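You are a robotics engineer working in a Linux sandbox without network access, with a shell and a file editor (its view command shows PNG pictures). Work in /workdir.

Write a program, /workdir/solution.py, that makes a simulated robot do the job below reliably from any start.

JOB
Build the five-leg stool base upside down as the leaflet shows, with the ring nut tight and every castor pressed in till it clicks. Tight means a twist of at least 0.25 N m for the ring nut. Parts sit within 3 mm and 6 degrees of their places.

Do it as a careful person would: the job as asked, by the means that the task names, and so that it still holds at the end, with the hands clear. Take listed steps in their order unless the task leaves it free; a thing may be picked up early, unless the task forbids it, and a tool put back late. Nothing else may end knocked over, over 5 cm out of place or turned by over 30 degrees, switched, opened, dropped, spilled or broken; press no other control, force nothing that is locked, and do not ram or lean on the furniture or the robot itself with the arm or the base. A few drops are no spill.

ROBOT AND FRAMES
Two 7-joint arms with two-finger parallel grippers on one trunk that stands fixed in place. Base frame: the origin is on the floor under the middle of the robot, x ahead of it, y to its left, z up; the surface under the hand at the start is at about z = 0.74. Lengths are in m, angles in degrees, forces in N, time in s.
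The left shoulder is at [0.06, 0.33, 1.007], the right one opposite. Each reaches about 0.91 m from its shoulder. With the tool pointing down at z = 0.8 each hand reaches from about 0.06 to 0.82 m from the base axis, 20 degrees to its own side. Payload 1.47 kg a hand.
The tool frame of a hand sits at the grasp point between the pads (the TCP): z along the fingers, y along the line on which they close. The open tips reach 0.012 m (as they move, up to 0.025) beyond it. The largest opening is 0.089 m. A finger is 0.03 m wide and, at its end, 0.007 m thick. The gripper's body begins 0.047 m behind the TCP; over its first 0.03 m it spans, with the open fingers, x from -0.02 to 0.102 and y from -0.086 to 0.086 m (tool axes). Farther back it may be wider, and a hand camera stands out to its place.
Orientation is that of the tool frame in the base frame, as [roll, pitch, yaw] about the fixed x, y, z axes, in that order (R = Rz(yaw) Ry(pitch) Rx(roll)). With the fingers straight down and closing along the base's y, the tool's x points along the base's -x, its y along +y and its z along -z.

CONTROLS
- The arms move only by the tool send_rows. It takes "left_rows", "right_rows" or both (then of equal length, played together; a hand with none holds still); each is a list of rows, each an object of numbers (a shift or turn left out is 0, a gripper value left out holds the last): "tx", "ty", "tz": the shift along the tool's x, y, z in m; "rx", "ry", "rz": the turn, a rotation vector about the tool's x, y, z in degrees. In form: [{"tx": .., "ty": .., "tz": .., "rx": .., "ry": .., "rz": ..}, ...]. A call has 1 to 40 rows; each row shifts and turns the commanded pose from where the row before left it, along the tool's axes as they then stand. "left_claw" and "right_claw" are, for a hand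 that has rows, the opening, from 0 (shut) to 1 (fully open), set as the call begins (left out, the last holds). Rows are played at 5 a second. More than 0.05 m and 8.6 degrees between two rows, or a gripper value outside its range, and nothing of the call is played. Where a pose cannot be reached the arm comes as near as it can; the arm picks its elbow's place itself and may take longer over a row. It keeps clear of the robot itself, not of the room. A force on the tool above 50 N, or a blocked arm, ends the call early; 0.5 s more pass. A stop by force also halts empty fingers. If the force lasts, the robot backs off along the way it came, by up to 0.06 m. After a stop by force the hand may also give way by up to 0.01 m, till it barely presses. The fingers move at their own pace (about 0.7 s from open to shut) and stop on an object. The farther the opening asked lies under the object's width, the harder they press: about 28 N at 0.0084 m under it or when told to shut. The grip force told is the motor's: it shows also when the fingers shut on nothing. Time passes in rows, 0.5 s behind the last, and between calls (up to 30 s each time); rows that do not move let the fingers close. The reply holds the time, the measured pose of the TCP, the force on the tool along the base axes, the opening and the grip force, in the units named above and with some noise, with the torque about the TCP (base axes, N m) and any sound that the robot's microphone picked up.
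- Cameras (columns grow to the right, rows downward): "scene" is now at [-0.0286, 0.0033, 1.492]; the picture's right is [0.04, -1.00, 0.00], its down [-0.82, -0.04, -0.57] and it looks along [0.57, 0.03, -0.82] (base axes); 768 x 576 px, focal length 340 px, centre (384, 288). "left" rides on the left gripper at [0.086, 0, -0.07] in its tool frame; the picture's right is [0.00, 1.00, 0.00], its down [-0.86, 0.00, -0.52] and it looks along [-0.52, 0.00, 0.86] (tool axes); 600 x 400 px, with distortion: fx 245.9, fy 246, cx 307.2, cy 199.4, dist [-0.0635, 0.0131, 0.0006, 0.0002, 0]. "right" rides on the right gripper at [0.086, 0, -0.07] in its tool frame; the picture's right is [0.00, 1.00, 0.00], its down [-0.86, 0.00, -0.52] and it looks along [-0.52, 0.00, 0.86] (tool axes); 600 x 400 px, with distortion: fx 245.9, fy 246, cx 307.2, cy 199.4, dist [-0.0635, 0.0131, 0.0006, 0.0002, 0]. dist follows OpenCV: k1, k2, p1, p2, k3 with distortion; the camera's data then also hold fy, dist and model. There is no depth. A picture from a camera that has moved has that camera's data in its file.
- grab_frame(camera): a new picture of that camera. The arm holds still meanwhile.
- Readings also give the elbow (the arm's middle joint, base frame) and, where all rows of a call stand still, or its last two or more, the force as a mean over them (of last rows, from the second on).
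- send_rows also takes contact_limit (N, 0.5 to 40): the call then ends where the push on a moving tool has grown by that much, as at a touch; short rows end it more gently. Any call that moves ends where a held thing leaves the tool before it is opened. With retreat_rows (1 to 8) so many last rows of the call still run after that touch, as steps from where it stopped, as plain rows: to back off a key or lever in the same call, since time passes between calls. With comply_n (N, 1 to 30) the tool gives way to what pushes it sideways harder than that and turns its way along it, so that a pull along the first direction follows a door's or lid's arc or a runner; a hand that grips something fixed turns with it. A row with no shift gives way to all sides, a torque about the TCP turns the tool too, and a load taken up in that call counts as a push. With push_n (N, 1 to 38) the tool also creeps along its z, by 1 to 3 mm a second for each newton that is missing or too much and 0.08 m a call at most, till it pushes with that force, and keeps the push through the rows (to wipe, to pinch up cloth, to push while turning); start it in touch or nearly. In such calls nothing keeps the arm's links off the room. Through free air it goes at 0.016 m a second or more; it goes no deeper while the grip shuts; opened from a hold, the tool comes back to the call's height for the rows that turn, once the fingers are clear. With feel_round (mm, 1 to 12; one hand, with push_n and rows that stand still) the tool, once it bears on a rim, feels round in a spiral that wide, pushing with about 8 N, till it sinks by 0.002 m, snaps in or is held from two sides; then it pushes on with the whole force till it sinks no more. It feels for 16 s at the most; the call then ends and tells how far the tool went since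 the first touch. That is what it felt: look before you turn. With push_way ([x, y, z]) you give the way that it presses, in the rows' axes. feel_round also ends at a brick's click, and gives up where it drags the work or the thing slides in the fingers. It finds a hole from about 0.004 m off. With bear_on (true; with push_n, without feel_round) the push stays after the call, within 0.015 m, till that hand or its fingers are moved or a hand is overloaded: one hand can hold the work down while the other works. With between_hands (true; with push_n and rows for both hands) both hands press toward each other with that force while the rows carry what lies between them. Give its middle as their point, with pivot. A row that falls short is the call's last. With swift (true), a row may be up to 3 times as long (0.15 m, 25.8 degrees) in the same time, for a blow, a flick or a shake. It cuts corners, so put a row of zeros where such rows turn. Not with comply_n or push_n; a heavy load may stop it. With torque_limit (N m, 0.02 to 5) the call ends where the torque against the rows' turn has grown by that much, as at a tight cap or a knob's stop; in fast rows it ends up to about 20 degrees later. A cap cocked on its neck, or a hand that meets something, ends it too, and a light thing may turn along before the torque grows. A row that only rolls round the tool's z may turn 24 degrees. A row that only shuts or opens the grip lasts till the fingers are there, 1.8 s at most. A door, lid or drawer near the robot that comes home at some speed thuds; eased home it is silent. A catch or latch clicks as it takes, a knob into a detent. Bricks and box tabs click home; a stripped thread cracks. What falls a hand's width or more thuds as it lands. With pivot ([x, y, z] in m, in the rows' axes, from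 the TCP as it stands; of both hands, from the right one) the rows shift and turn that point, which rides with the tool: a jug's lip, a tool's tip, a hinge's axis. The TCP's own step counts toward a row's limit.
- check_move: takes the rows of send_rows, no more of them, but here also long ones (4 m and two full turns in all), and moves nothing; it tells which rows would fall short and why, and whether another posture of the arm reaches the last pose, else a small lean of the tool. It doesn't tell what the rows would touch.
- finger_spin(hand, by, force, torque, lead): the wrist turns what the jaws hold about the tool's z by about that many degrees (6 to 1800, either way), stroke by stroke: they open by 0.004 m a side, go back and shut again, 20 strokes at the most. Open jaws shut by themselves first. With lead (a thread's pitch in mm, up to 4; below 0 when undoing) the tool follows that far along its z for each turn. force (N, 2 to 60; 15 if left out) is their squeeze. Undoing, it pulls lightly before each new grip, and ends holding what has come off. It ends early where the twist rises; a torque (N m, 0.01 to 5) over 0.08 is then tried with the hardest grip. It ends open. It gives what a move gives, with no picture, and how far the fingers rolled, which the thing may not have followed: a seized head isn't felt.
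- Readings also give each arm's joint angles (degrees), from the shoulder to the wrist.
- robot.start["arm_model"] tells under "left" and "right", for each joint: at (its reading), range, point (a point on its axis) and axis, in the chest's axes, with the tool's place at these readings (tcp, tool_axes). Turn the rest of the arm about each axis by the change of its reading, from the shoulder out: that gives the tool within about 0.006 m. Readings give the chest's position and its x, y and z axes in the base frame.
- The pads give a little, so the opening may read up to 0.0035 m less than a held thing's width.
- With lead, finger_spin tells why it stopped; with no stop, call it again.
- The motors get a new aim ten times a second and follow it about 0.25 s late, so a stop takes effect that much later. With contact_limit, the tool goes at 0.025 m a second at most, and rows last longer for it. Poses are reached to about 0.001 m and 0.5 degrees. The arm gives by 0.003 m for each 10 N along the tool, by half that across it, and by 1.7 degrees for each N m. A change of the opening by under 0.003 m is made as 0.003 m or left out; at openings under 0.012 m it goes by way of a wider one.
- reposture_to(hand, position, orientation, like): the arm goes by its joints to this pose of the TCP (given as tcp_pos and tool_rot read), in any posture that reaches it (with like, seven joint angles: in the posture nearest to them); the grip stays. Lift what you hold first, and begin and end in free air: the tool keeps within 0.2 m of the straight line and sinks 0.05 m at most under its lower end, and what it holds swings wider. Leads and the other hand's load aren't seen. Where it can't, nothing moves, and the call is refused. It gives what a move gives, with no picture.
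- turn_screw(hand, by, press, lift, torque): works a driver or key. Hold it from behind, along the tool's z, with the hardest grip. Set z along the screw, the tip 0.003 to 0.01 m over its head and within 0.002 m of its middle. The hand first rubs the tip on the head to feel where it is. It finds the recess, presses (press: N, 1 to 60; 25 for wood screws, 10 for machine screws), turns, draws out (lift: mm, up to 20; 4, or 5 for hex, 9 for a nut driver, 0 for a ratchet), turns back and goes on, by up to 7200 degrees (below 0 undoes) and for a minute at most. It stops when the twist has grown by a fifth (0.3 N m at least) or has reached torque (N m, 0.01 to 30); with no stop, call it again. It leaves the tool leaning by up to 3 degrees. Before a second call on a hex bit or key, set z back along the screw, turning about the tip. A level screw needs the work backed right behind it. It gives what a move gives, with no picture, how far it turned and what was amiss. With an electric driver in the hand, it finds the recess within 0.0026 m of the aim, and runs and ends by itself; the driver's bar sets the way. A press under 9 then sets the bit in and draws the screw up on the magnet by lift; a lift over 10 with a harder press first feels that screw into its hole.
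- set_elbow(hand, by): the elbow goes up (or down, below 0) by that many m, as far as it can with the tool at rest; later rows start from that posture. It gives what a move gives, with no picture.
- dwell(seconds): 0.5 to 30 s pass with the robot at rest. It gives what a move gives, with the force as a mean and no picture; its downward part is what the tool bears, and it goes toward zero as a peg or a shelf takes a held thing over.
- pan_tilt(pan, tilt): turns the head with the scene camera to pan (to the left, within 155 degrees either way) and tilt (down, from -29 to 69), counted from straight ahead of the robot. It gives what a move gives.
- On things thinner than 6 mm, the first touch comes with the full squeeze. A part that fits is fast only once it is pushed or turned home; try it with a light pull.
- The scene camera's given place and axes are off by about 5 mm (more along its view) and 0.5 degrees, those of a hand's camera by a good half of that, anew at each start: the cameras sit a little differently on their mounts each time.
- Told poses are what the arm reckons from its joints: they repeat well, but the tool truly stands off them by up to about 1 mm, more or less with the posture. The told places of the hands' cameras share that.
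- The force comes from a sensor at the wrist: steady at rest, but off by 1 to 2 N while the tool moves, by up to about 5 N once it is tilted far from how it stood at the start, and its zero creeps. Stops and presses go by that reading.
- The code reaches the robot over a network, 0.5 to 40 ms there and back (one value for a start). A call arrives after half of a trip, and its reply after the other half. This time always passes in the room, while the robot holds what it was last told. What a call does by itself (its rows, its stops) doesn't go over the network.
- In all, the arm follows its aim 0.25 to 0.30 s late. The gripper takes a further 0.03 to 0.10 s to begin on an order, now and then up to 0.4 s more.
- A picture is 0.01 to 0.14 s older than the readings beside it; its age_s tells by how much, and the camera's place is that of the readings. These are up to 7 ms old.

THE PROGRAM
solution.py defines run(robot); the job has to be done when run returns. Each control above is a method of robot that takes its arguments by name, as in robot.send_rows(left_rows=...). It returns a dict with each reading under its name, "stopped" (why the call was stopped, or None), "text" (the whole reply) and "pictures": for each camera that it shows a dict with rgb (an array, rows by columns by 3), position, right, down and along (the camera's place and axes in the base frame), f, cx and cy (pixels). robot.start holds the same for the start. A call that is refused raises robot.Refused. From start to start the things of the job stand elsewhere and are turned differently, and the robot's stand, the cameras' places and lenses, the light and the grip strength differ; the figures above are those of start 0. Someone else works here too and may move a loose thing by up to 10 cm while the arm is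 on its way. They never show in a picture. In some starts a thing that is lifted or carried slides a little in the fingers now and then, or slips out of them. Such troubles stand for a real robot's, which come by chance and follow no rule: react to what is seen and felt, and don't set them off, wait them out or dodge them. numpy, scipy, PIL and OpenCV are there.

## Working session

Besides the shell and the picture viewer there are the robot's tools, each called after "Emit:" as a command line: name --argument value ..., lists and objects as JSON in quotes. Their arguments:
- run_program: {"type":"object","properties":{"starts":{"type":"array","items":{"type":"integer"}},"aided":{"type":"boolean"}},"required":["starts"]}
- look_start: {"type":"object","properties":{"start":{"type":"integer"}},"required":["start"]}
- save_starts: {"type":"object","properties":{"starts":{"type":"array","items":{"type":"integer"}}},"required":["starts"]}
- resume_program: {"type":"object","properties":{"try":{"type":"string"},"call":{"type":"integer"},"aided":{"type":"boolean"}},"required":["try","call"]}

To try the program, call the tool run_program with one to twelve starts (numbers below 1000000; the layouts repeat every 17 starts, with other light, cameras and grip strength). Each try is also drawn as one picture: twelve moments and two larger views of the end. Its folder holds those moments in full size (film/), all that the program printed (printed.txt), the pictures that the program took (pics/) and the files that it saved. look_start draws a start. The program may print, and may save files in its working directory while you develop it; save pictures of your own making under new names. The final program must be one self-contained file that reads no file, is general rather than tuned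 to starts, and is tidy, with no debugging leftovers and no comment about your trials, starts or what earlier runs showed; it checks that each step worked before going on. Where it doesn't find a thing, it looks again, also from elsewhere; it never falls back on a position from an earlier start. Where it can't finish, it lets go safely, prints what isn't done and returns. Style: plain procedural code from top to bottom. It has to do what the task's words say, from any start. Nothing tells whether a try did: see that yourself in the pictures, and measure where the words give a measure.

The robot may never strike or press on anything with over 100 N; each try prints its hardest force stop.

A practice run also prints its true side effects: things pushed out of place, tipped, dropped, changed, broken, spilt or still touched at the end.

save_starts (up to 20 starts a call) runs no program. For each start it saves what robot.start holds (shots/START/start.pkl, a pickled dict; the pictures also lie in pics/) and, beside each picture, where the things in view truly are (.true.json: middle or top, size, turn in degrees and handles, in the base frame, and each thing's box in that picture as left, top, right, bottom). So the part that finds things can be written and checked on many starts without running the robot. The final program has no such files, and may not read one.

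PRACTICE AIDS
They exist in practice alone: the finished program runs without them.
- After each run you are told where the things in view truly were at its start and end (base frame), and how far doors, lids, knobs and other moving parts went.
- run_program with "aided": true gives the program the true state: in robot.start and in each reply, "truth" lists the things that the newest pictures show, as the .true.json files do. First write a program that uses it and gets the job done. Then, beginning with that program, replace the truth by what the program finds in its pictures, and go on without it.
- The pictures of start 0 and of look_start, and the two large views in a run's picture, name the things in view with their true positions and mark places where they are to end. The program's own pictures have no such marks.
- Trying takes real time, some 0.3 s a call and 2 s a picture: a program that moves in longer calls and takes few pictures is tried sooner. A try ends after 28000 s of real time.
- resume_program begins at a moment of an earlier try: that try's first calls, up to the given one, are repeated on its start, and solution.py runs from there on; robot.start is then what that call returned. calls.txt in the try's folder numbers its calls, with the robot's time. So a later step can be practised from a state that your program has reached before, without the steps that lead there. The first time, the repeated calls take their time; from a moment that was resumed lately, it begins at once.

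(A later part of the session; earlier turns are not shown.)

View /tmp/ends.png

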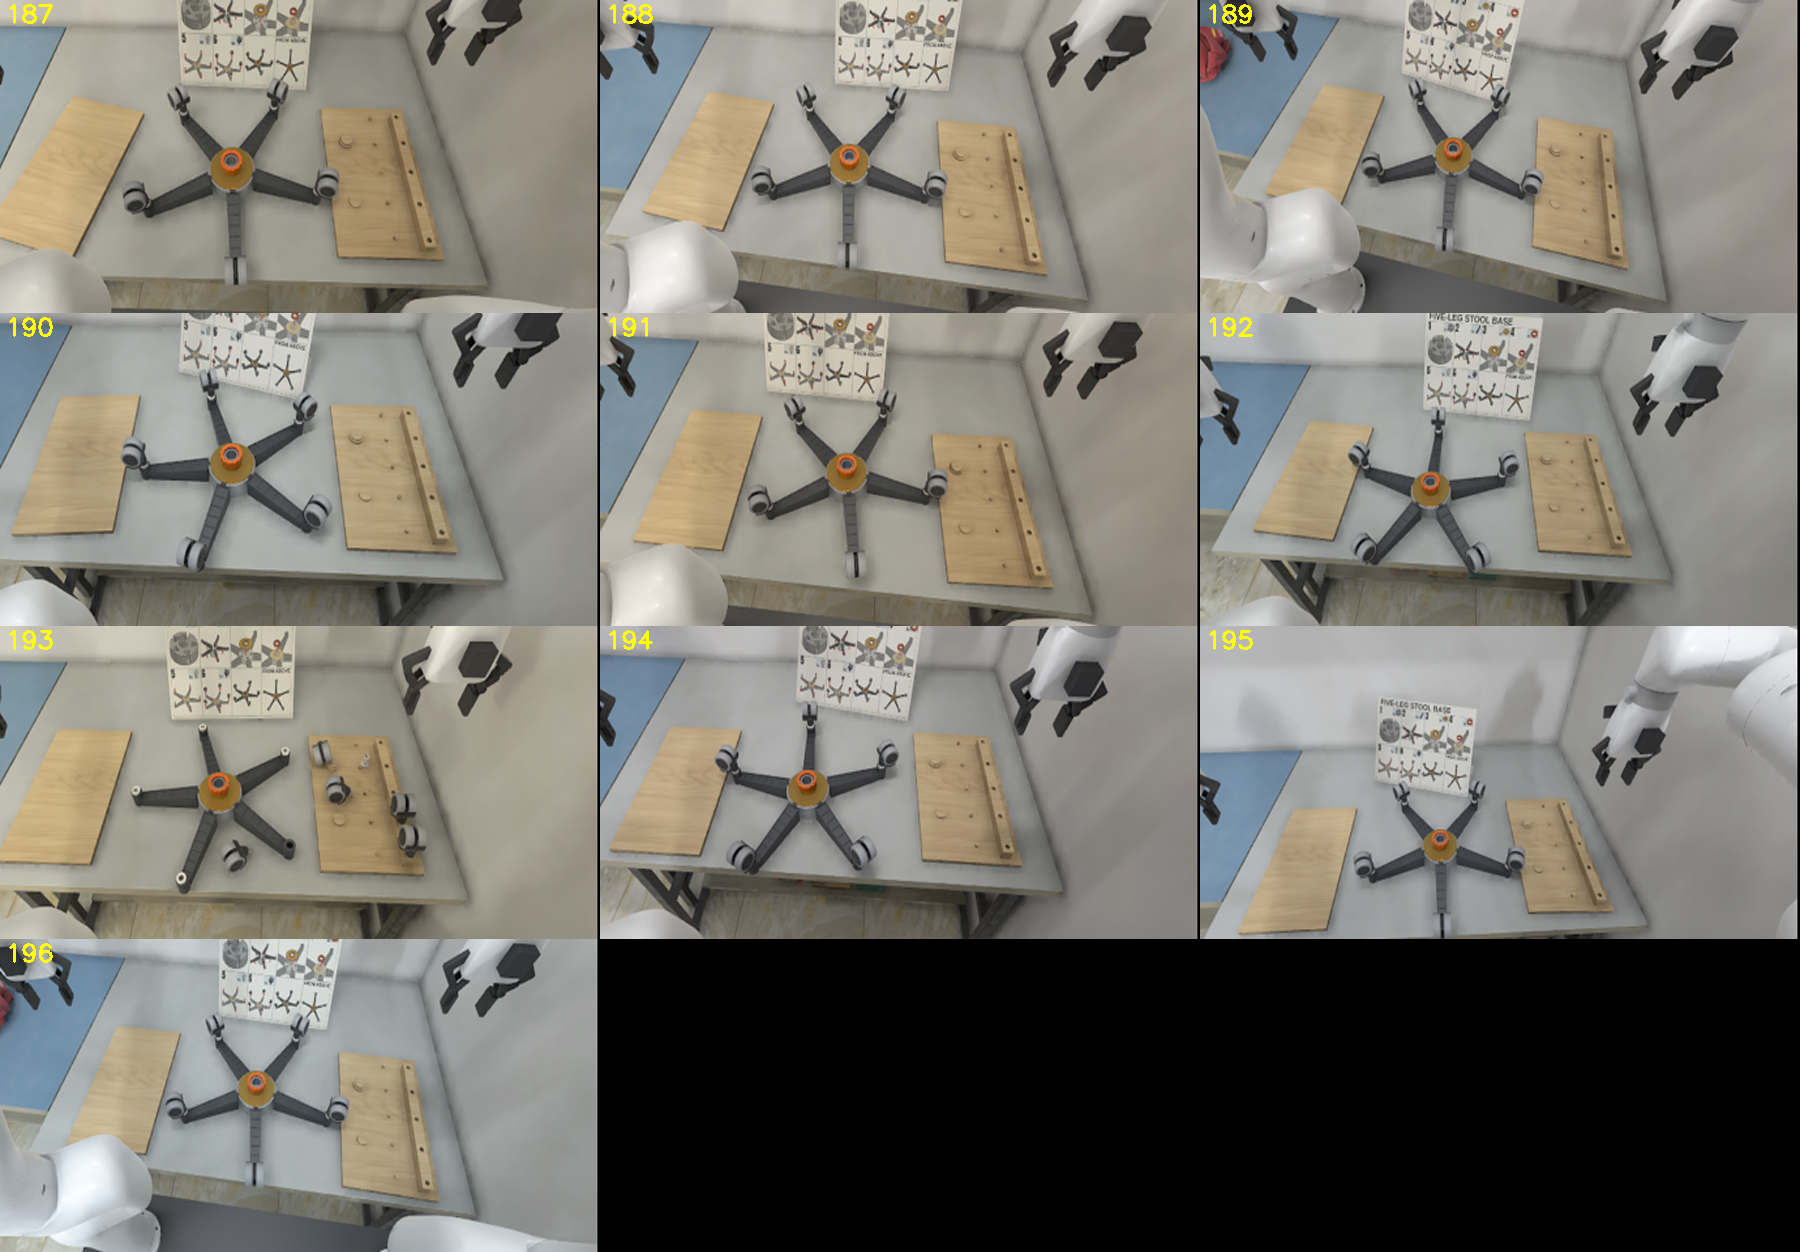

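```bash
cd /workdir && cmp solution.py runs/031_start187/solution.py; ls runs | tail -15; ls runs/031_start193 | head -30; cat src/h_grasps.py
```

```text
028_start183
028_start184
028_start186
029_start179
030_start179
031_start187
031_start188
031_start189
031_start190
031_start191
031_start192
031_start193
031_start194
031_start195
031_start196
calls.txt
film
film.png
pics
printed.txt
solution.py
# ---------------------------------------------------------------- choosing grasps

ROUND = range(0, 360, 15)
STOP_COST = 4.0


def pinch(frame, width, depth, cost, use="fit", aside=0.0, spare=0.012):
    """A grasp whose pads close on the origin of frame, with the tips depth beyond it.

    Its use is to fit the part, only to carry it, to pass it to the other hand, or to fetch it from a bad place.
    """
    return {"pose": frame @ shift(aside, 0, depth - tip_reach(width)), "width": width, "open": width + spare,
            "cost": cost, "use": use}


def leg_grasps():
    grasps = []
    for x in (0.072, 0.1, 0.13, 0.16):
        width, top, cost = 0.0385 - 0.06 * x, 0.0488 - 0.121 * x, ((x - 0.085) / 0.06) ** 2
        for heading in (180, 0):
            for pitch in (-15, 0, 15, 30, 45):
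                frame = downward((x, 0, top - (0.012 if x < 0.11 else 0.008)), heading, pitch)
                use = "fit" if x < 0.08 and 0 <= pitch <= 30 else "carry"
                grasps.append(pinch(frame, width, 0.011, cost + 5 * (heading == 0 and use == "fit"), use))
    for side in (1, -1):
        frame = shift(0.155, 0.006 * side, 0.015) @ turn(X, -90 * side) @ downward((0, 0, 0), 0)
        grasps.append(pinch(frame, 0.031, 0.011, 1, "pass", spare=0.016))
    return grasps


def insert_grasps():
    """By the flange or, for an insert that stands on its flange, by the other end."""
    grasps = [pinch(downward((0, 0, 0.0283), heading, pitch), 0.0232, 0.007, abs(pitch) / 60)
              for heading in ROUND for pitch in (-15, 0, 15, 30)]
    grasps += [pinch(downward((0, 0, 0.0283), heading, pitch), 0.0232, 0.005, 1.5, "carry", aside)
               for heading in ROUND[::2] for pitch in (-50, -35, 45, 60, 80) for aside in (-0.007, 0.007)]
    return grasps + [pinch(downward((0, 0, 0.005), heading, pitch), 0.0158, 0.007, 1.5, "carry")
                     for heading in ROUND[::2] for pitch in (-150, -120, 120, 150, 165)]


def castor_grasps():
    """By the wheels' faces or treads; those in which the hand's camera doesn't see the stem cost more."""
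    grasps = []
    for heading, last_seen in ((180, -15), (0, -30)):
        for pitch in range(-135, 136, 15):
            frame, cost = downward((0.014, 0, 0.059), heading, pitch), min(1, abs(pitch) / 60)
            if abs(pitch) <= 30:
                grasps.append(pinch(frame, 0.048, 0.012, cost + np.clip((pitch - last_seen) / 20, 0, 1.2)))
            else:
                grasps.append(pinch(frame, 0.048, 0.012, cost + (heading == 0) / 2, "carry"))
            if abs(pitch) <= 105:
                grasps.append(pinch(downward((0.0175, 0, 0.059), heading + 90, pitch), 0.0545, 0.012, 1, "carry"))
    return grasps


GRASPS = {
    "hub": [pinch(downward((0, 0, 0.064), heading, pitch), 0.0385, 0.011, pitch / 60)
            for heading in ROUND for pitch in (0, 15, 30)],
    "leg": leg_grasps(),
    "plate": [pinch(downward((0, 0, 0.012), heading, pitch), 0.052, 0.0058 - pitch / 4000, pitch / 20)
              for heading in ROUND for pitch in (0, 10, 20)],
    "nut": [pinch(downward((0, 0, 0.01), heading, pitch), 0.055, 0.0062 - pitch / 4000, pitch / 20)
            for heading in ROUND for pitch in (0, 10, 20, 35)],
    "insert": insert_grasps(),
    "castor": castor_grasps(),
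}
PRESSING = [grasp for grasp in GRASPS["castor"] if grasp["use"] == "fit"]

# Points of each part round which the fingers may close when none of the grasps above can be had.
HANDLES = {"hub": [(0, 0, 0.064)], "plate": [(0, 0, 0.012)], "nut": [(0, 0, 0.01)],
           "leg": [(x, 0, 0.032 - 0.1 * x) for x in (0.02, 0.05, 0.08, 0.11, 0.14, 0.17)] + [(0.2024, 0, 0.028)],
           "insert": [(0, 0, 0.013), (0, 0, 0.028)], "castor": [(0.0192, 0, 0.059), (0, 0, 0.035), (0, 0, 0.015)]}


def effort(tools, width, things, hands=HANDS):
    """How hard it is for each hand, open to width, to come to each tool pose."""
    _, first, back = np.unique(tools.reshape(-1, 16).round(4) + 0.0, axis=0, return_index=True, return_inverse=True)
    tools, points = tools.reshape(-1, 4, 4)[first], hand_points(width)
    lean = angle_between(tools[:, :3, 2], -Z)
    cost = np.where(lean < 73, (lean / 45) ** 2 + (np.maximum(0, lean - 50) / 7) ** 2, np.inf)
    for backed, need in ((0.0, 0.0005), (0.025, 0.003), (0.05, 0.005), (0.075, 0.008)):
        live = np.isfinite(cost)
        gap = clearance(tools[live] @ shift(z=-backed), points, things)
        cost[live] += np.where(gap > need, (np.maximum(0, need + 0.005 - gap) / 0.005) ** 2, np.inf)
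    live, result = np.isfinite(cost), np.array([cost] * len(hands))
    for costs, hand in zip(result, hands):
        costs[live] += postures_for(hand, tools[live], ROBOT["rest"][other(hand)], then=shift(z=0.07) @ tools[live])[1]
        costs += (np.maximum(0, ROBOT["arm"][hand]["side"] * tools[:, 1, 3] - 0.1) / 0.1) ** 2
    return result[:, back.ravel()]


def efforts(frames, grasps, things):
    """The effort for each hand of holding a part at each of these poses with each grasp."""
    result = np.zeros((len(HANDS), len(frames), len(grasps)))
    widths, poses = (np.array([grasp[key] for grasp in grasps]) for key in ("open", "pose"))
    for width in np.unique(widths):
        tools = np.array(frames)[:, None] @ poses[widths == width]
        result[:, :, widths == width] = effort(tools, width, things).reshape(len(HANDS), len(frames), -1)
    return result + [grasp["cost"] for grasp in grasps]


def pick_efforts(part, grasps, things):
    """The effort of each grasp on a part where it is, for each hand; grasps that failed there count more."""
    cost = efforts([part["pose"]], grasps, things)[:, 0]
    for earlier, (hand, failed) in enumerate(part["shunned"]):
        tools = part["pose"] @ np.array([grasp["pose"] for grasp in grasps])
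        near = (length(tools[:, :3, 3] - failed[:3, 3]) < 0.015) & (np.abs(tools - failed).max((1, 2)) < 0.5)
        cost[HANDS.index(hand), near] += 2 * 3 ** earlier
    if holder_of(part):
        cost[HANDS.index(holder_of(part))] = np.inf
        cost[:, ~used_to(grasps, "fit")] = np.inf
    return cost


def fetching_grasps(part):
    """The easiest ways, upright and slanted, in which the pads meet opposite sides of a part as it lies."""
    model, grasps = MODELS[part["kind"]], []
    turns = pose(part["pose"][:3, :3].T) @ np.array([downward((0, 0, 0), heading, pitch, roll) for heading in ROUND
                                                     for pitch in range(-45, 61, 15) for roll in range(-30, 31, 10)])
    for handle in HANDLES[part["kind"]]:
        near = length(model["skin"] - handle) < 0.045
        points = (model["skin"][near] - handle) @ turns[:, :3, :3]
        normals = model["normals"][near] @ turns[:, :3, :3]
        for depth in (0.011, 0.006):
            between = (np.abs(points[..., 0]) < 0.015) & (points[..., 2] < depth)
            sides = np.array([np.where(between, side * points[..., 1], -1) for side in (1, -1)])
            reach = sides.max(2)
            touch = (sides > reach[..., None] - 0.001)[..., None]
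            spots, ways = ((touch * values).sum(2) / touch.sum(2) for values in (points, normals))
            slant, wedge = angle_between(spots[0] - spots[1], Y), length(ways[0] + ways[1]) / 2
            cost = 1.5 + slant / 15 + wedge / 0.15 + length(handle - model["middle"]) / 0.04 + (depth < 0.01)
            for k in np.flatnonzero((slant < 35) & (wedge < 0.3) & (reach.sum(0) < 0.07)):
                frame = shift(*handle) @ turns[k] @ shift(y=(reach[0, k] - reach[1, k]) / 2)
                width = 0.004 * np.ceil(reach[:, k].sum() / 0.004)
                grasps.append(pinch(frame, width, depth, cost[k], "fetch", spare=0.01))
    cost, by_lean = pick_efforts(part, grasps, things_but()).min(0), [[], [], [], []]
    for k in np.argsort(cost)[:np.isfinite(cost).sum()]:
        chosen = by_lean[int(angle_between((part["pose"] @ grasps[k]["pose"])[:3, 2], -Z) / 20)]
        if len(chosen) < 8 and all(turn_between(grasp["pose"], grasps[k]["pose"]) > 20 for grasp in chosen):
            chosen.append(grasps[k])
    return sum(by_lean, [])


def used_to(grasps, *uses):
    return np.array([grasp["use"] in uses for grasp in grasps], bool)


def holder_of(part):
    return next((hand for hand, held in ROBOT["held"].items() if held is part), None)


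# ---------------------------------------------------------------- choosing places

# How parts may be laid down besides upright, each way with a cost if the part topples from it.
LAYINGS = {"castor": [(turn(Y, 49), 0), (turn(Y, -91), 0), (turn(X, 90), 0), (turn(X, -90), 0), (turn(Y, 30), 2.5)],
           "insert": [(np.eye(4), 0), (turn(Y, 81.5), 0), (turn(Y, 120), 2)],
           "nut": [(np.eye(4), 0), (turn(Y, 35), 3)]}


def place_at(seat, base=None, cost=0.0, uses=("fit",), giver=None):
    """A pose for a part, on another part or in the room, and the grasps with which it may be brought there.

    With a giver, the part is held at that pose for the other hand.
    """
    return {"seat": seat, "base": base, "cost": cost, "uses": uses, "giver": giver}


def pose_of(place):
    return place["seat"] if place["base"] is None else place["base"]["pose"] @ place["seat"]


def table_places(part, things):
    """Places on the table where a part can lie clear of these things: as it rests, or as it lay and may topple."""
    kind = part["kind"]
    solids, skin = without(things, *parts_of(*BOARDS)), MODELS[kind]["skin"][:150]
    lies = LAYINGS.get(kind, [(np.eye(4), 0)])
    if all(angle_between(lie[2, :3], part["pose"][2, :3]) > 8 for lie, _ in lies):
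        lies = lies + [(pose(part["pose"][:3, :3]), 9 if kind == "castor" and part["pose"][2, 2] > 0.9 else 3)]
    costs = np.repeat([cost for _, cost in lies], 12)
    lies = np.array([turn(Z, yaw) @ resting(kind, lie, ROOM["table"]) for lie, _ in lies for yaw in ROUND[::2]])
    spots = grid_of(ROOM["front"] + np.arange(0.07, 0.42, 0.02), np.arange(-0.3, 0.58, 0.02), ROOM["table"] + 0.02)
    spots = spots.reshape(-1, 3)
    score = gap_to(solids, spots, 0.09) - 0.1 * length(spots[:, :2] - [0.45, 0.0])
    places, used = [], 0
    while used < (4 if kind in ("castor", "insert") else 6) and np.isfinite(score.max()):
        spot = spots[score.argmax()]
        frames = grounded(kind, shift(*spot[:2]) @ lies)
        body = apply(frames, skin)
        wider = body + 0.012 * unit((body - spot) * [1, 1, 0])
        good = (np.ptp(floor_under(np.hstack([body, wider])), axis=1) == 0) & (wider[..., 0].min(1) > ROOM["front"])
        good &= (gap_to(solids, body).min(1) > 0.015) & (room_gap(body + 0.05 * Z).min(1) > 0.04)
        places += [place_at(frames[k], None, costs[k], ("fit", "carry", "fetch")) for k in np.flatnonzero(good)]
        used += good.any()
        score[length(spots - spot) < (0.11 if good.any() else 0.03)] = -np.inf
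    return places


def stopovers(part):
    """Places where a part can wait to be taken anew: the table or, for a leg on its side, the other hand."""
    places = table_places(part, things_but(part))
    for place in places:
        for earlier in part["stops"]:
            if angle_between(place["seat"][2, :3], earlier[2, :3]) < 15:
                place["cost"] += 1 + 2 * (length((place["seat"] - earlier)[:3, 3]) < 0.08)
    if part["kind"] == "leg" and abs(part["pose"][2, 2]) < 0.7:
        for yaw in (-25, 0, 25, 155, 180, 205):
            for roll in (-45, 45):
                frame = shift(0.47, 0, ROOM["table"] + 0.16) @ turn(Z, yaw) @ turn(X, roll) @ shift(-0.11)
                places.append(place_at(frame, uses=("pass",), giver="right" if frame[1, 2] > 0 else "left"))
    return places


def place_efforts(places, grasps, things):
    """For each hand, place and grasp: the effort of bringing a part there, and that of taking it from there."""
    takes = efforts([pose_of(place) for place in places], grasps, things)
    gives = takes - [grasp["cost"] for grasp in grasps]
    for k, place in enumerate(places):
        gives[:, k, ~used_to(grasps, *place["uses"])] = np.inf
        if place["giver"]:
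            side = HANDS.index(place["giver"])
            gives[1 - side, k] = takes[side, k] = takes[1 - side, k, ~used_to(grasps, "fit")] = np.inf
    return gives + np.array([[place["cost"]] for place in places]), takes


def plan(part, goals):
    """The first carry of the easiest way to a goal: hand, grasp, and stopovers with their costs from there on."""
    grasps, things, stops = GRASPS[part["kind"]], things_but(part), []
    picks = pick_efforts(part, grasps, things)
    onward = place_efforts(goals, grasps, things)[0].min(1)
    if (picks + onward).min() > STOP_COST + 1.5 and not holder_of(part):
        stops, extra = stopovers(part), fetching_grasps(part)
        if extra:
            grasps, picks = grasps + extra, np.hstack([picks, pick_efforts(part, extra, things)])
            onward = np.hstack([onward, place_efforts(goals, extra, things)[0].min(1)])
    if stops:
        gives, takes = place_efforts(stops, grasps, things)
        for _ in range(4):
            values = (takes + onward[:, None]).min((0, 2)) + STOP_COST
            onward = np.minimum(onward, (gives + values[:, None]).min(1))
        stops = [{**stop, "cost": stop["cost"] + value} for stop, value in zip(stops, values) if np.isfinite(value)]
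    total = picks + onward
    if np.isinf(total.min()):
        return None
    side, best = np.unravel_index(total.argmin(), total.shape)
    return HANDS[side], grasps[best], stops


def by_ease(hand, places):
    """The places to which the hand can bring the part as it now holds it, the easiest first."""
    part = ROBOT["held"][hand]
    places = [place for place in places if place["giver"] in (None, hand) and part["grasp"]["use"] in place["uses"]]
    if not places:
        return []
    tools = np.array([pose_of(place) for place in places]) @ inverse(part["in_hand"])
    cost = effort(tools, part["grasp"]["open"], things_but(), [hand])[0] + [place["cost"] for place in places]
    return [places[k] for k in np.argsort(cost) if np.isfinite(cost[k])]
```

```bash
cd /workdir && cat src/i_handling.py
```

```text
# ---------------------------------------------------------------- taking and placing parts

# How high over its place a part is held while it is lined up.
LOOK_FROM = {"hub": 0.03, "leg": 0.043, "plate": 0.036, "nut": 0.02, "insert": 0.023, "castor": 0.06}
PLAY = (0.3, 0.3, 0.2, 0.1, 0.1, 1.5)
NEARBY = [np.eye(4), turn(Z, 2.3), turn(Z, -2.3), shift(0.004), shift(-0.004), shift(0, 0.004), shift(0, -0.004)]


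def fit_together(part, views, *extra):
    """A part fitted to fresh pictures together with what is fitted to it, and with extra riders."""
    riders = [(rider, PLAY) for rider in riders_of(part) if all(rider is not more for more, _ in extra)] + list(extra)
    spread = (3, 3, 1, 0.4, 0.4, 3) if part["kind"] == "castor" else (3, 3, 2, 4, 4, 4)
    if part["firm"]:
        spread = (3, 3, 0.05, 0.02, 0.02, 1 if part["state"] == "built" else 3)
    return refit(part, views, spread, CLOSE_UP, things_but(part, *(rider for rider, _ in riders)), riders=riders)


def see(part, views):
    """Put a part's pose right from fresh pictures; False where they don't show it at or near its place."""
    before, best = part["pose"], {"share": 0}
    for start in NEARBY if views else []:
        move(part, before @ start)
        fit = fit_together(part, views)
        if fit["share"] > best["share"] + 0.04:
            best = fit
        if best["share"] > 0.45:
            break
    move(part, best["pose"] if best["share"] > 0.33 else before)
    return best["share"] > 0.33


def shows(view, points):
    """The share of these points (base frame) that neither a hand nor its load hides."""
    return np.mean(~behind_hands(view, points) & ~behind_parts(camera_of(view)[:3, 3], points, view["load"]))


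def ring(frame, radius):
    return np.array([(frame @ turn(Z, angle) @ shift(radius))[:3, 3] for angle in ROUND])


def stem_hidden(view, part):
    """Whether this is a castor whose stem the picture doesn't show, so that its tilt cannot be told."""
    stem = ring(part["pose"] @ shift(z=0.008), 0.0075)
    return part["kind"] == "castor" and shows({**view, "load": [part]}, stem) < 0.45


def slid_poses(part):
    """Poses in the hand to which a part may have slid from where it was gripped, the nearest first."""
    gripped, pitches = part["gripped"], [turn(Y, degrees) for degrees in (0, -10, 10, -20, 20, -30, 30)]
    if part["grasp"]["use"] == "fetch":
        return [turn(X, roll) @ turn(Z, yaw) @ pitch @ gripped
                for roll in (0, -20, 20) for yaw in (0, -20, 20) for pitch in pitches]
    aside, out, axle = (4, 5, gripped @ WHEEL) if part["kind"] == "castor" else (1, 2, np.eye(4))
    slides = [0.004 * np.array([x, 0, z]) for x in range(-aside, aside + 1) for z in range(-1, out + 1)]
    return [shift(*slide) @ axle @ pitch @ inverse(axle) @ gripped
            for slide in sorted(slides, key=length) for pitch in pitches]


def see_held(hand, view):
    """Find how a part sits in the fingers, also after a slide; returns the share of its edges that bear that out."""
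    part, frame = ROBOT["held"][hand], tool(hand)
    kind, loosely = part["kind"], part["grasp"]["use"] == "fetch"
    blind = not loosely and stem_hidden(view, {"kind": kind, "pose": frame @ part["gripped"]})
    spread = (2, 2, 2, 6, 6, 6) if loosely else (1.2, 1, 1.5, 0.5, 0.4, 0.5) if blind else (1.2, 1, 1.5, 1, 2, 1)

    def fitted(in_hand):
        guess = {"kind": kind, "pose": frame @ in_hand}
        return refit(guess, [{**view, "load": []}], spread, CLOSE_UP, axes=frame[:3, :3])

    fit = slid = fitted(part["gripped"])
    for start in slid_poses(part) if fit["share"] < 0.42 and not blind else []:
        trial = fitted(start)
        if trial["share"] > slid["share"] and (loosely or not stem_hidden(view, trial)):
            slid = trial
        if slid["share"] > 0.53:
            break
    if slid["share"] > max(fit["share"] + 0.05, 0.35):
        fit, part["gripped"] = slid, inverse(frame) @ slid["pose"]
    if fit["share"] > 0.2:
        part["in_hand"] = inverse(frame) @ fit["pose"]
    part["pose"] = frame @ part["in_hand"]
    return fit["share"]


def approach(hand, target, width):
    """Bring the open hand to a short way before a grasp; False where there is no way."""
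    if other(hand) not in ROBOT["held"]:
        park(other(hand))
    set_opening(hand, width)
    return travel(hand, target @ shift(z=-0.075), target)


def close_in(hand, target):
    """The last part of the way to a grasp, ready to stop at a touch; then the fingers shut."""
    glide(hand, target @ shift(z=-0.045))
    glide(hand, target, contact_limit=5)
    require(length(tool(hand)[:3, 3] - target[:3, 3]) < 0.004, f"the {hand} hand met something")
    set_opening(hand, 0)


def back_off(hand, width):
    set_opening(hand, width)
    glide(hand, tool(hand) @ shift(z=-0.065))


def grip(hand, part, grasp):
    """Shut a hand on a part; False where the arm has no way to it."""
    part["shunned"].append((hand, part["pose"] @ grasp["pose"]))
    if not approach(hand, part["pose"] @ grasp["pose"], grasp["open"]):
        return False
    views, points = [look(hand)], hand_points(grasp["open"])
    require(see(part, views), f"the {part['kind']} is not where it was")
    target = part["pose"] @ grasp["pose"]
    for thing in without(loose_parts(), part):
        if gap_to([thing], apply(target, points)).min() < 0.012:
            see(thing, views)
    if clearance(target[None], points, things_but(part))[0] < -0.001:
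        return False
    close_in(hand, target)
    least = 0.6 * grasp["width"] if grasp["use"] == "fetch" else grasp["width"] - 0.005
    require(least < opening(hand) < grasp["open"] - 0.005, f"the {part['kind']} was not gripped well")
    in_hand = inverse(tool(hand)) @ part["pose"]
    miss = (in_hand - inverse(grasp["pose"]))[:3, 3]
    if opening(hand) < grasp["width"] + 0.003:
        in_hand = shift(miss[0], 0, miss[2]) @ inverse(grasp["pose"])
    part.update(grasp=grasp, gripped=in_hand, in_hand=in_hand, opening=opening(hand), shunned=[], firm=False)
    ROBOT["held"][hand] = part
    return True


def pick(hand, part, grasp):
    """Take a part from where it lies or from the other hand; False where the arm has no way to it."""
    giver = holder_of(part)
    if not grip(hand, part, grasp):
        return False
    if giver:
        del ROBOT["held"][giver]
        back_off(giver, 0.06)
        park(giver)
    else:
        axis = part["pose"][:3, 2] if part["pose"][2, 2] > 0.85 and part["kind"] == "castor" else Z
        stopped = glide(hand, shift(*0.03 * axis) @ tool(hand), step=0.008) or glide(hand, shift(z=0.04) @ tool(hand))
        require(not stopped, f"the {part['kind']} did not come up with the hand")
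    require(opening(hand) > 0.005, f"the {part['kind']} slipped out")
    return True


def tool_over(hand, place, height):
    return shift(z=height) @ pose_of(place) @ inverse(ROBOT["held"][hand]["in_hand"])


def offset_from(hand, place):
    """Where the held part stands from its place."""
    return (tool(hand) @ ROBOT["held"][hand]["in_hand"] - pose_of(place))[:3, 3]


def hover(hand, place):
    """Carry the held part to a little over its place; False where there is no way."""
    if other(hand) not in ROBOT["held"]:
        park(other(hand))
    height = max(0.055, 0.025 + LOOK_FROM[ROBOT["held"][hand]["kind"]] * bool(place["base"]))
    return travel(hand, tool_over(hand, place, 0 if place["giver"] else height), tool_over(hand, place, 0))


def carry(hand, places):
    """Carry the held part to the easiest of these places that there is a way to."""
    return next((place for place in by_ease(hand, places)[:12] if hover(hand, place)), None)


def from_its_slot(leg):
    """The pose of a built leg that runs from its slot in the hub to where its socket was seen."""
    slot, socket = (leg["base"]["pose"] @ leg["seat"])[:3, 3], (leg["pose"] @ SOCKET)[:3, 3]
    return shift(*socket) @ turn(Z, heading_of(socket - slot)) @ inverse(SOCKET)


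def lacks_insert(part, base, views):
    """Whether a castor is to go into a socket in which none of these pictures shows the insert."""
    shares = (fit_together(base, [view])["riders"][0]["share"] for view in views)
    return part["kind"] == "castor" and max(shares) < 0.3 - 0.02 * part["mishaps"]


def line_up(hand, place):
    """Put the held part in line over its seat, by what the hand's camera shows of both."""
    part, base = ROBOT["held"][hand], place["base"]
    kind, height = part["kind"], LOOK_FROM[part["kind"]]
    for attempt in range(4):
        view = look(hand)
        share = see_held(hand, view)
        require(share > 0.2 and opening(hand) > part["opening"] - 0.002, f"the {kind} has slid in the fingers")
        hidden = kind == "castor" and shows(view, ring(pose_of(place) @ shift(z=0.024), 0.0116)) < 0.5
        seen = not hidden and see(base, [view])
        if attempt == 0 and (not seen or lacks_insert(part, base, [view])):
            views = look_around(hand, pose_of(place)[:3, 3], 0.26, 2)
            require(see(base, views), f"the {base['kind']} has moved")
            base["doubted"] = lacks_insert(part, base, views)
            require(not base["doubted"], "the insert does not show in its socket")
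            require(hover(hand, place), f"there is no free way for the {hand} arm")
        if base["kind"] == "leg":
            move(base, from_its_slot(base))
        offset = offset_from(hand, place)
        if length(offset[:2]) < 0.0006 and offset[2] < height + 0.003:
            break
        glide(hand, tool_over(hand, place, height))
    least, slide = 0.35, 0.0
    if kind == "castor":
        least += 0.04 * (not stem_hidden(view, part))
        slide = length(((part["in_hand"] - inverse(part["grasp"]["pose"])) @ WHEEL)[:3, 3])
    require(share > least - 0.01 * part["mishaps"] and slide < 0.011 + 0.003 * part["mishaps"],
            f"the {kind} has slid in the fingers")


def lower(hand, place, beyond):
    """Lower the part till it touches or is beyond its seat by so much; returns how high over its seat it is.

    Where it catches early, the hand feels for the hole.
    """
    part, ROBOT["heard"] = ROBOT["held"][hand], ""
    entered, near, force = (0.021, 0.005, 12) if part["kind"] == "castor" else (0.005, 0.003, 7)
    if part["kind"] == "castor":
        glide(hand, tool_over(hand, place, 0.035))
    glide(hand, tool_over(hand, place, -beyond), step=0.004, contact_limit=5, comply_n=2)
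    for attempt in range(3):
        if not clicked() and offset_from(hand, place)[2] > (0.01 if attempt == 2 else entered):
            play(hand, [{}] * 5, push_n=8, feel_round=4, push_way=(-tool(hand)[2, :3]).tolist())
        if not clicked() and offset_from(hand, place)[2] > near:
            down = shift(z=-offset_from(hand, place)[2] - beyond)
            glide(hand, down @ tool(hand), step=0.004, contact_limit=force, comply_n=2)
    return offset_from(hand, place)[2]


def bear_down(hand, force):
    """Push down in short steps, giving way sideways, till it clicks, slides or the force is there; then ease off."""
    start, zero, sent = tool(hand)[:3, 3], reading(hand, "contact_force"), np.zeros(3)
    for _ in range(18):
        push = reading(hand, "contact_force") - zero
        if clicked() or push[2] > force or start[2] - tool(hand)[2, 3] > 0.014:
            break
        step = np.append(push[:2] / 6000, -np.clip((force - push[2]) / 3500, 0.0025, 0.008))
        glide(hand, shift(*step) @ tool(hand), step=0.002)
        sent += step
    glide(hand, shift(*(tool(hand)[:3, 3] - start - sent)) @ tool(hand), step=0.005)


def tamp(part, top, force):
    """Press down on a point of a part with the fingertips; returns how far over that point they came to rest."""
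    ROBOT["heard"] = ""
    grasps = [grasp for grasp in GRASPS[part["kind"]] if grasp["use"] == "fit"]
    frames = [pose((part["pose"] @ grasp["pose"])[:3, :3], top) for grasp in grasps]
    frames = np.array([frame @ shift(0.015 * np.sign(round(frame[2, 0], 1)), 0, -tip_reach(0.014)) for frame in frames])
    cost = effort(frames, 0.014, things_but(part)) + [[length(tool(hand)[:3, 3] - top) > 0.15] for hand in HANDS]
    for side, best in zip(*np.unravel_index(np.argsort(cost, None)[:6], cost.shape)):
        hand, frame = HANDS[side], frames[best]
        if np.isfinite(cost[side, best]) and approach(hand, frame, 0.014):
            glide(hand, shift(z=0.015) @ frame)
            glide(hand, shift(z=-0.005) @ frame, step=0.002, contact_limit=4)
            bear_down(hand, force)
            height = tool(hand)[2, 3] - frame[2, 3]
            glide(hand, shift(z=0.06) @ frame)
            return height
    raise Failed(f"the {part['kind']} cannot be pressed down")


def let_go(hand):
    part = ROBOT["held"].pop(hand)
    part["pose"] = tool(hand) @ part["in_hand"]
    back_off(hand, part["grasp"]["open"] + 0.002)


def put(hand, place):
    """Set the part that hovers over a place down there; one that is held out for the other hand stays."""
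    part = ROBOT["held"][hand]
    see_held(hand, look(hand))
    if place["giver"]:
        return
    glide(hand, tool_over(hand, place, 0.035 if part["kind"] == "castor" else 0.025))
    glide(hand, tool_over(hand, place, -0.012), step=0.003, contact_limit=3)
    let_go(hand)
    part.update(pose=pose_of(place), firm=part["kind"] != "castor" and pose_of(place)[2, 2] > 0.999)
    part["stops"].append(part["pose"])
    if not (part["firm"] and see(part, [look(hand)])):
        hunt(part)


def bring(part, goals):
    """Get a part over one of the goals, by stopovers if need be: the hand that holds it, and the goal."""
    for _ in range(10):
        chosen = plan(part, goals)
        if not chosen:
            make_room(part, goals)
            continue
        hand, grasp, stops = chosen
        if pick(hand, part, grasp):
            place = carry(hand, goals + stops) or carry(hand, stopovers(part))
            require(place, f"there is no place for the {part['kind']}")
            if any(place is goal for goal in goals):
                return hand, place
            put(hand, place)
    raise Failed(f"the {part['kind']} cannot be brought to its place")


def ease_of(part):
    """The least effort of taking a part, with a stopover counted in where the grasp cannot fit it."""
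    grasps = GRASPS[part["kind"]]
    return (pick_efforts(part, grasps, things_but(part)) + STOP_COST * ~used_to(grasps, "fit")).min()


def make_room(part, goals):
    """Move aside the loose part that is most in the way."""
    skin = MODELS[part["kind"]]["skin"][:200]
    points = np.vstack([apply(part["pose"], skin), apply(pose_of(goals[0]), skin)])
    loose = without(loose_parts(), part)
    gaps = [gap_to([thing], points, 0.1).min() + np.isinf(ease_of(thing)) for thing in loose]
    require(min(gaps, default=1) < 0.08, f"the {part['kind']} is out of reach")
    put_aside(loose[int(np.argmin(gaps))])


def put_aside(part):
    """Lay a part down away from where it is and from where the legs are to go."""
    ghosts = [{"kind": "leg", "pose": parts_of("hub")[0]["pose"] @ seat} for seat in LEG_SEATS]
    places = table_places(part, things_but() + ghosts)
    require(places and plan(part, places), f"the {part['kind']} is in the way")
    put(*bring(part, places))


def find_stool():
    """See that the hub stands where it was; if not, find it anew, by its legs once it has some."""
    hub = parts_of("hub")[0]
    before, legs = hub["pose"], parts_of("leg", state="built")
    if not legs:
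        return hunt(hub)
    for leg in legs:
        move(leg, before @ leg["seat"])
    views = look_around(nearer_hand(before[:3, 3]), before[:3, 3], 0.3, 3)
    if see(hub, views):
        return
    views += look_everywhere()
    for leg in find(whole_table(views), "leg", 5, parts_of(*BOARDS)):
        frames = [leg["pose"] @ inverse(seat) for seat in LEG_SEATS]
        move(hub, min(frames, key=lambda frame: turn_between(frame, before)))
        if see(hub, best_views(views, hub["pose"][:3, 3], 3)):
            return
    move(hub, before)
    raise Failed("the stool is not to be found")


def draw_back():
    """Note what has slipped out of a hand, and take the hands that carry nothing away from the work."""
    command("dwell", seconds=1)
    for hand in HANDS:
        if hand in ROBOT["held"] and opening(hand) < 0.005:
            held = ROBOT["held"].pop(hand)
            held["pose"] = tool(hand) @ held["in_hand"]
        if hand not in ROBOT["held"] and tool(hand)[2, 3] < ROOM["table"] + 0.2:
            back_off(hand, max(opening(hand) + 0.012, 0.04))


def recover(part, thoroughly):
    """After a mishap: draw the hands back, set down what they hold, and find the stool and the part again."""
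    hub, lost = parts_of("hub")[0], [part] + without(ROBOT["held"].values(), part)
    draw_back()
    for hand, held in list(ROBOT["held"].items()):
        if glide(hand, shift(z=0.05) @ tool(hand), step=0.004, contact_limit=15 if held is hub else 7):
            let_go(hand)
    if not holder_of(hub):
        find_stool()
    for hand, held in list(ROBOT["held"].items()):
        place = carry(hand, table_places(held, things_but()))
        require(place, f"there is no place for the {held['kind']}")
        put(hand, place)
        lost = without(lost, held)
    for thing in without(lost, hub):
        if thing["state"] == "loose":
            hunt(thing)
    if thoroughly:
        look_again()
```

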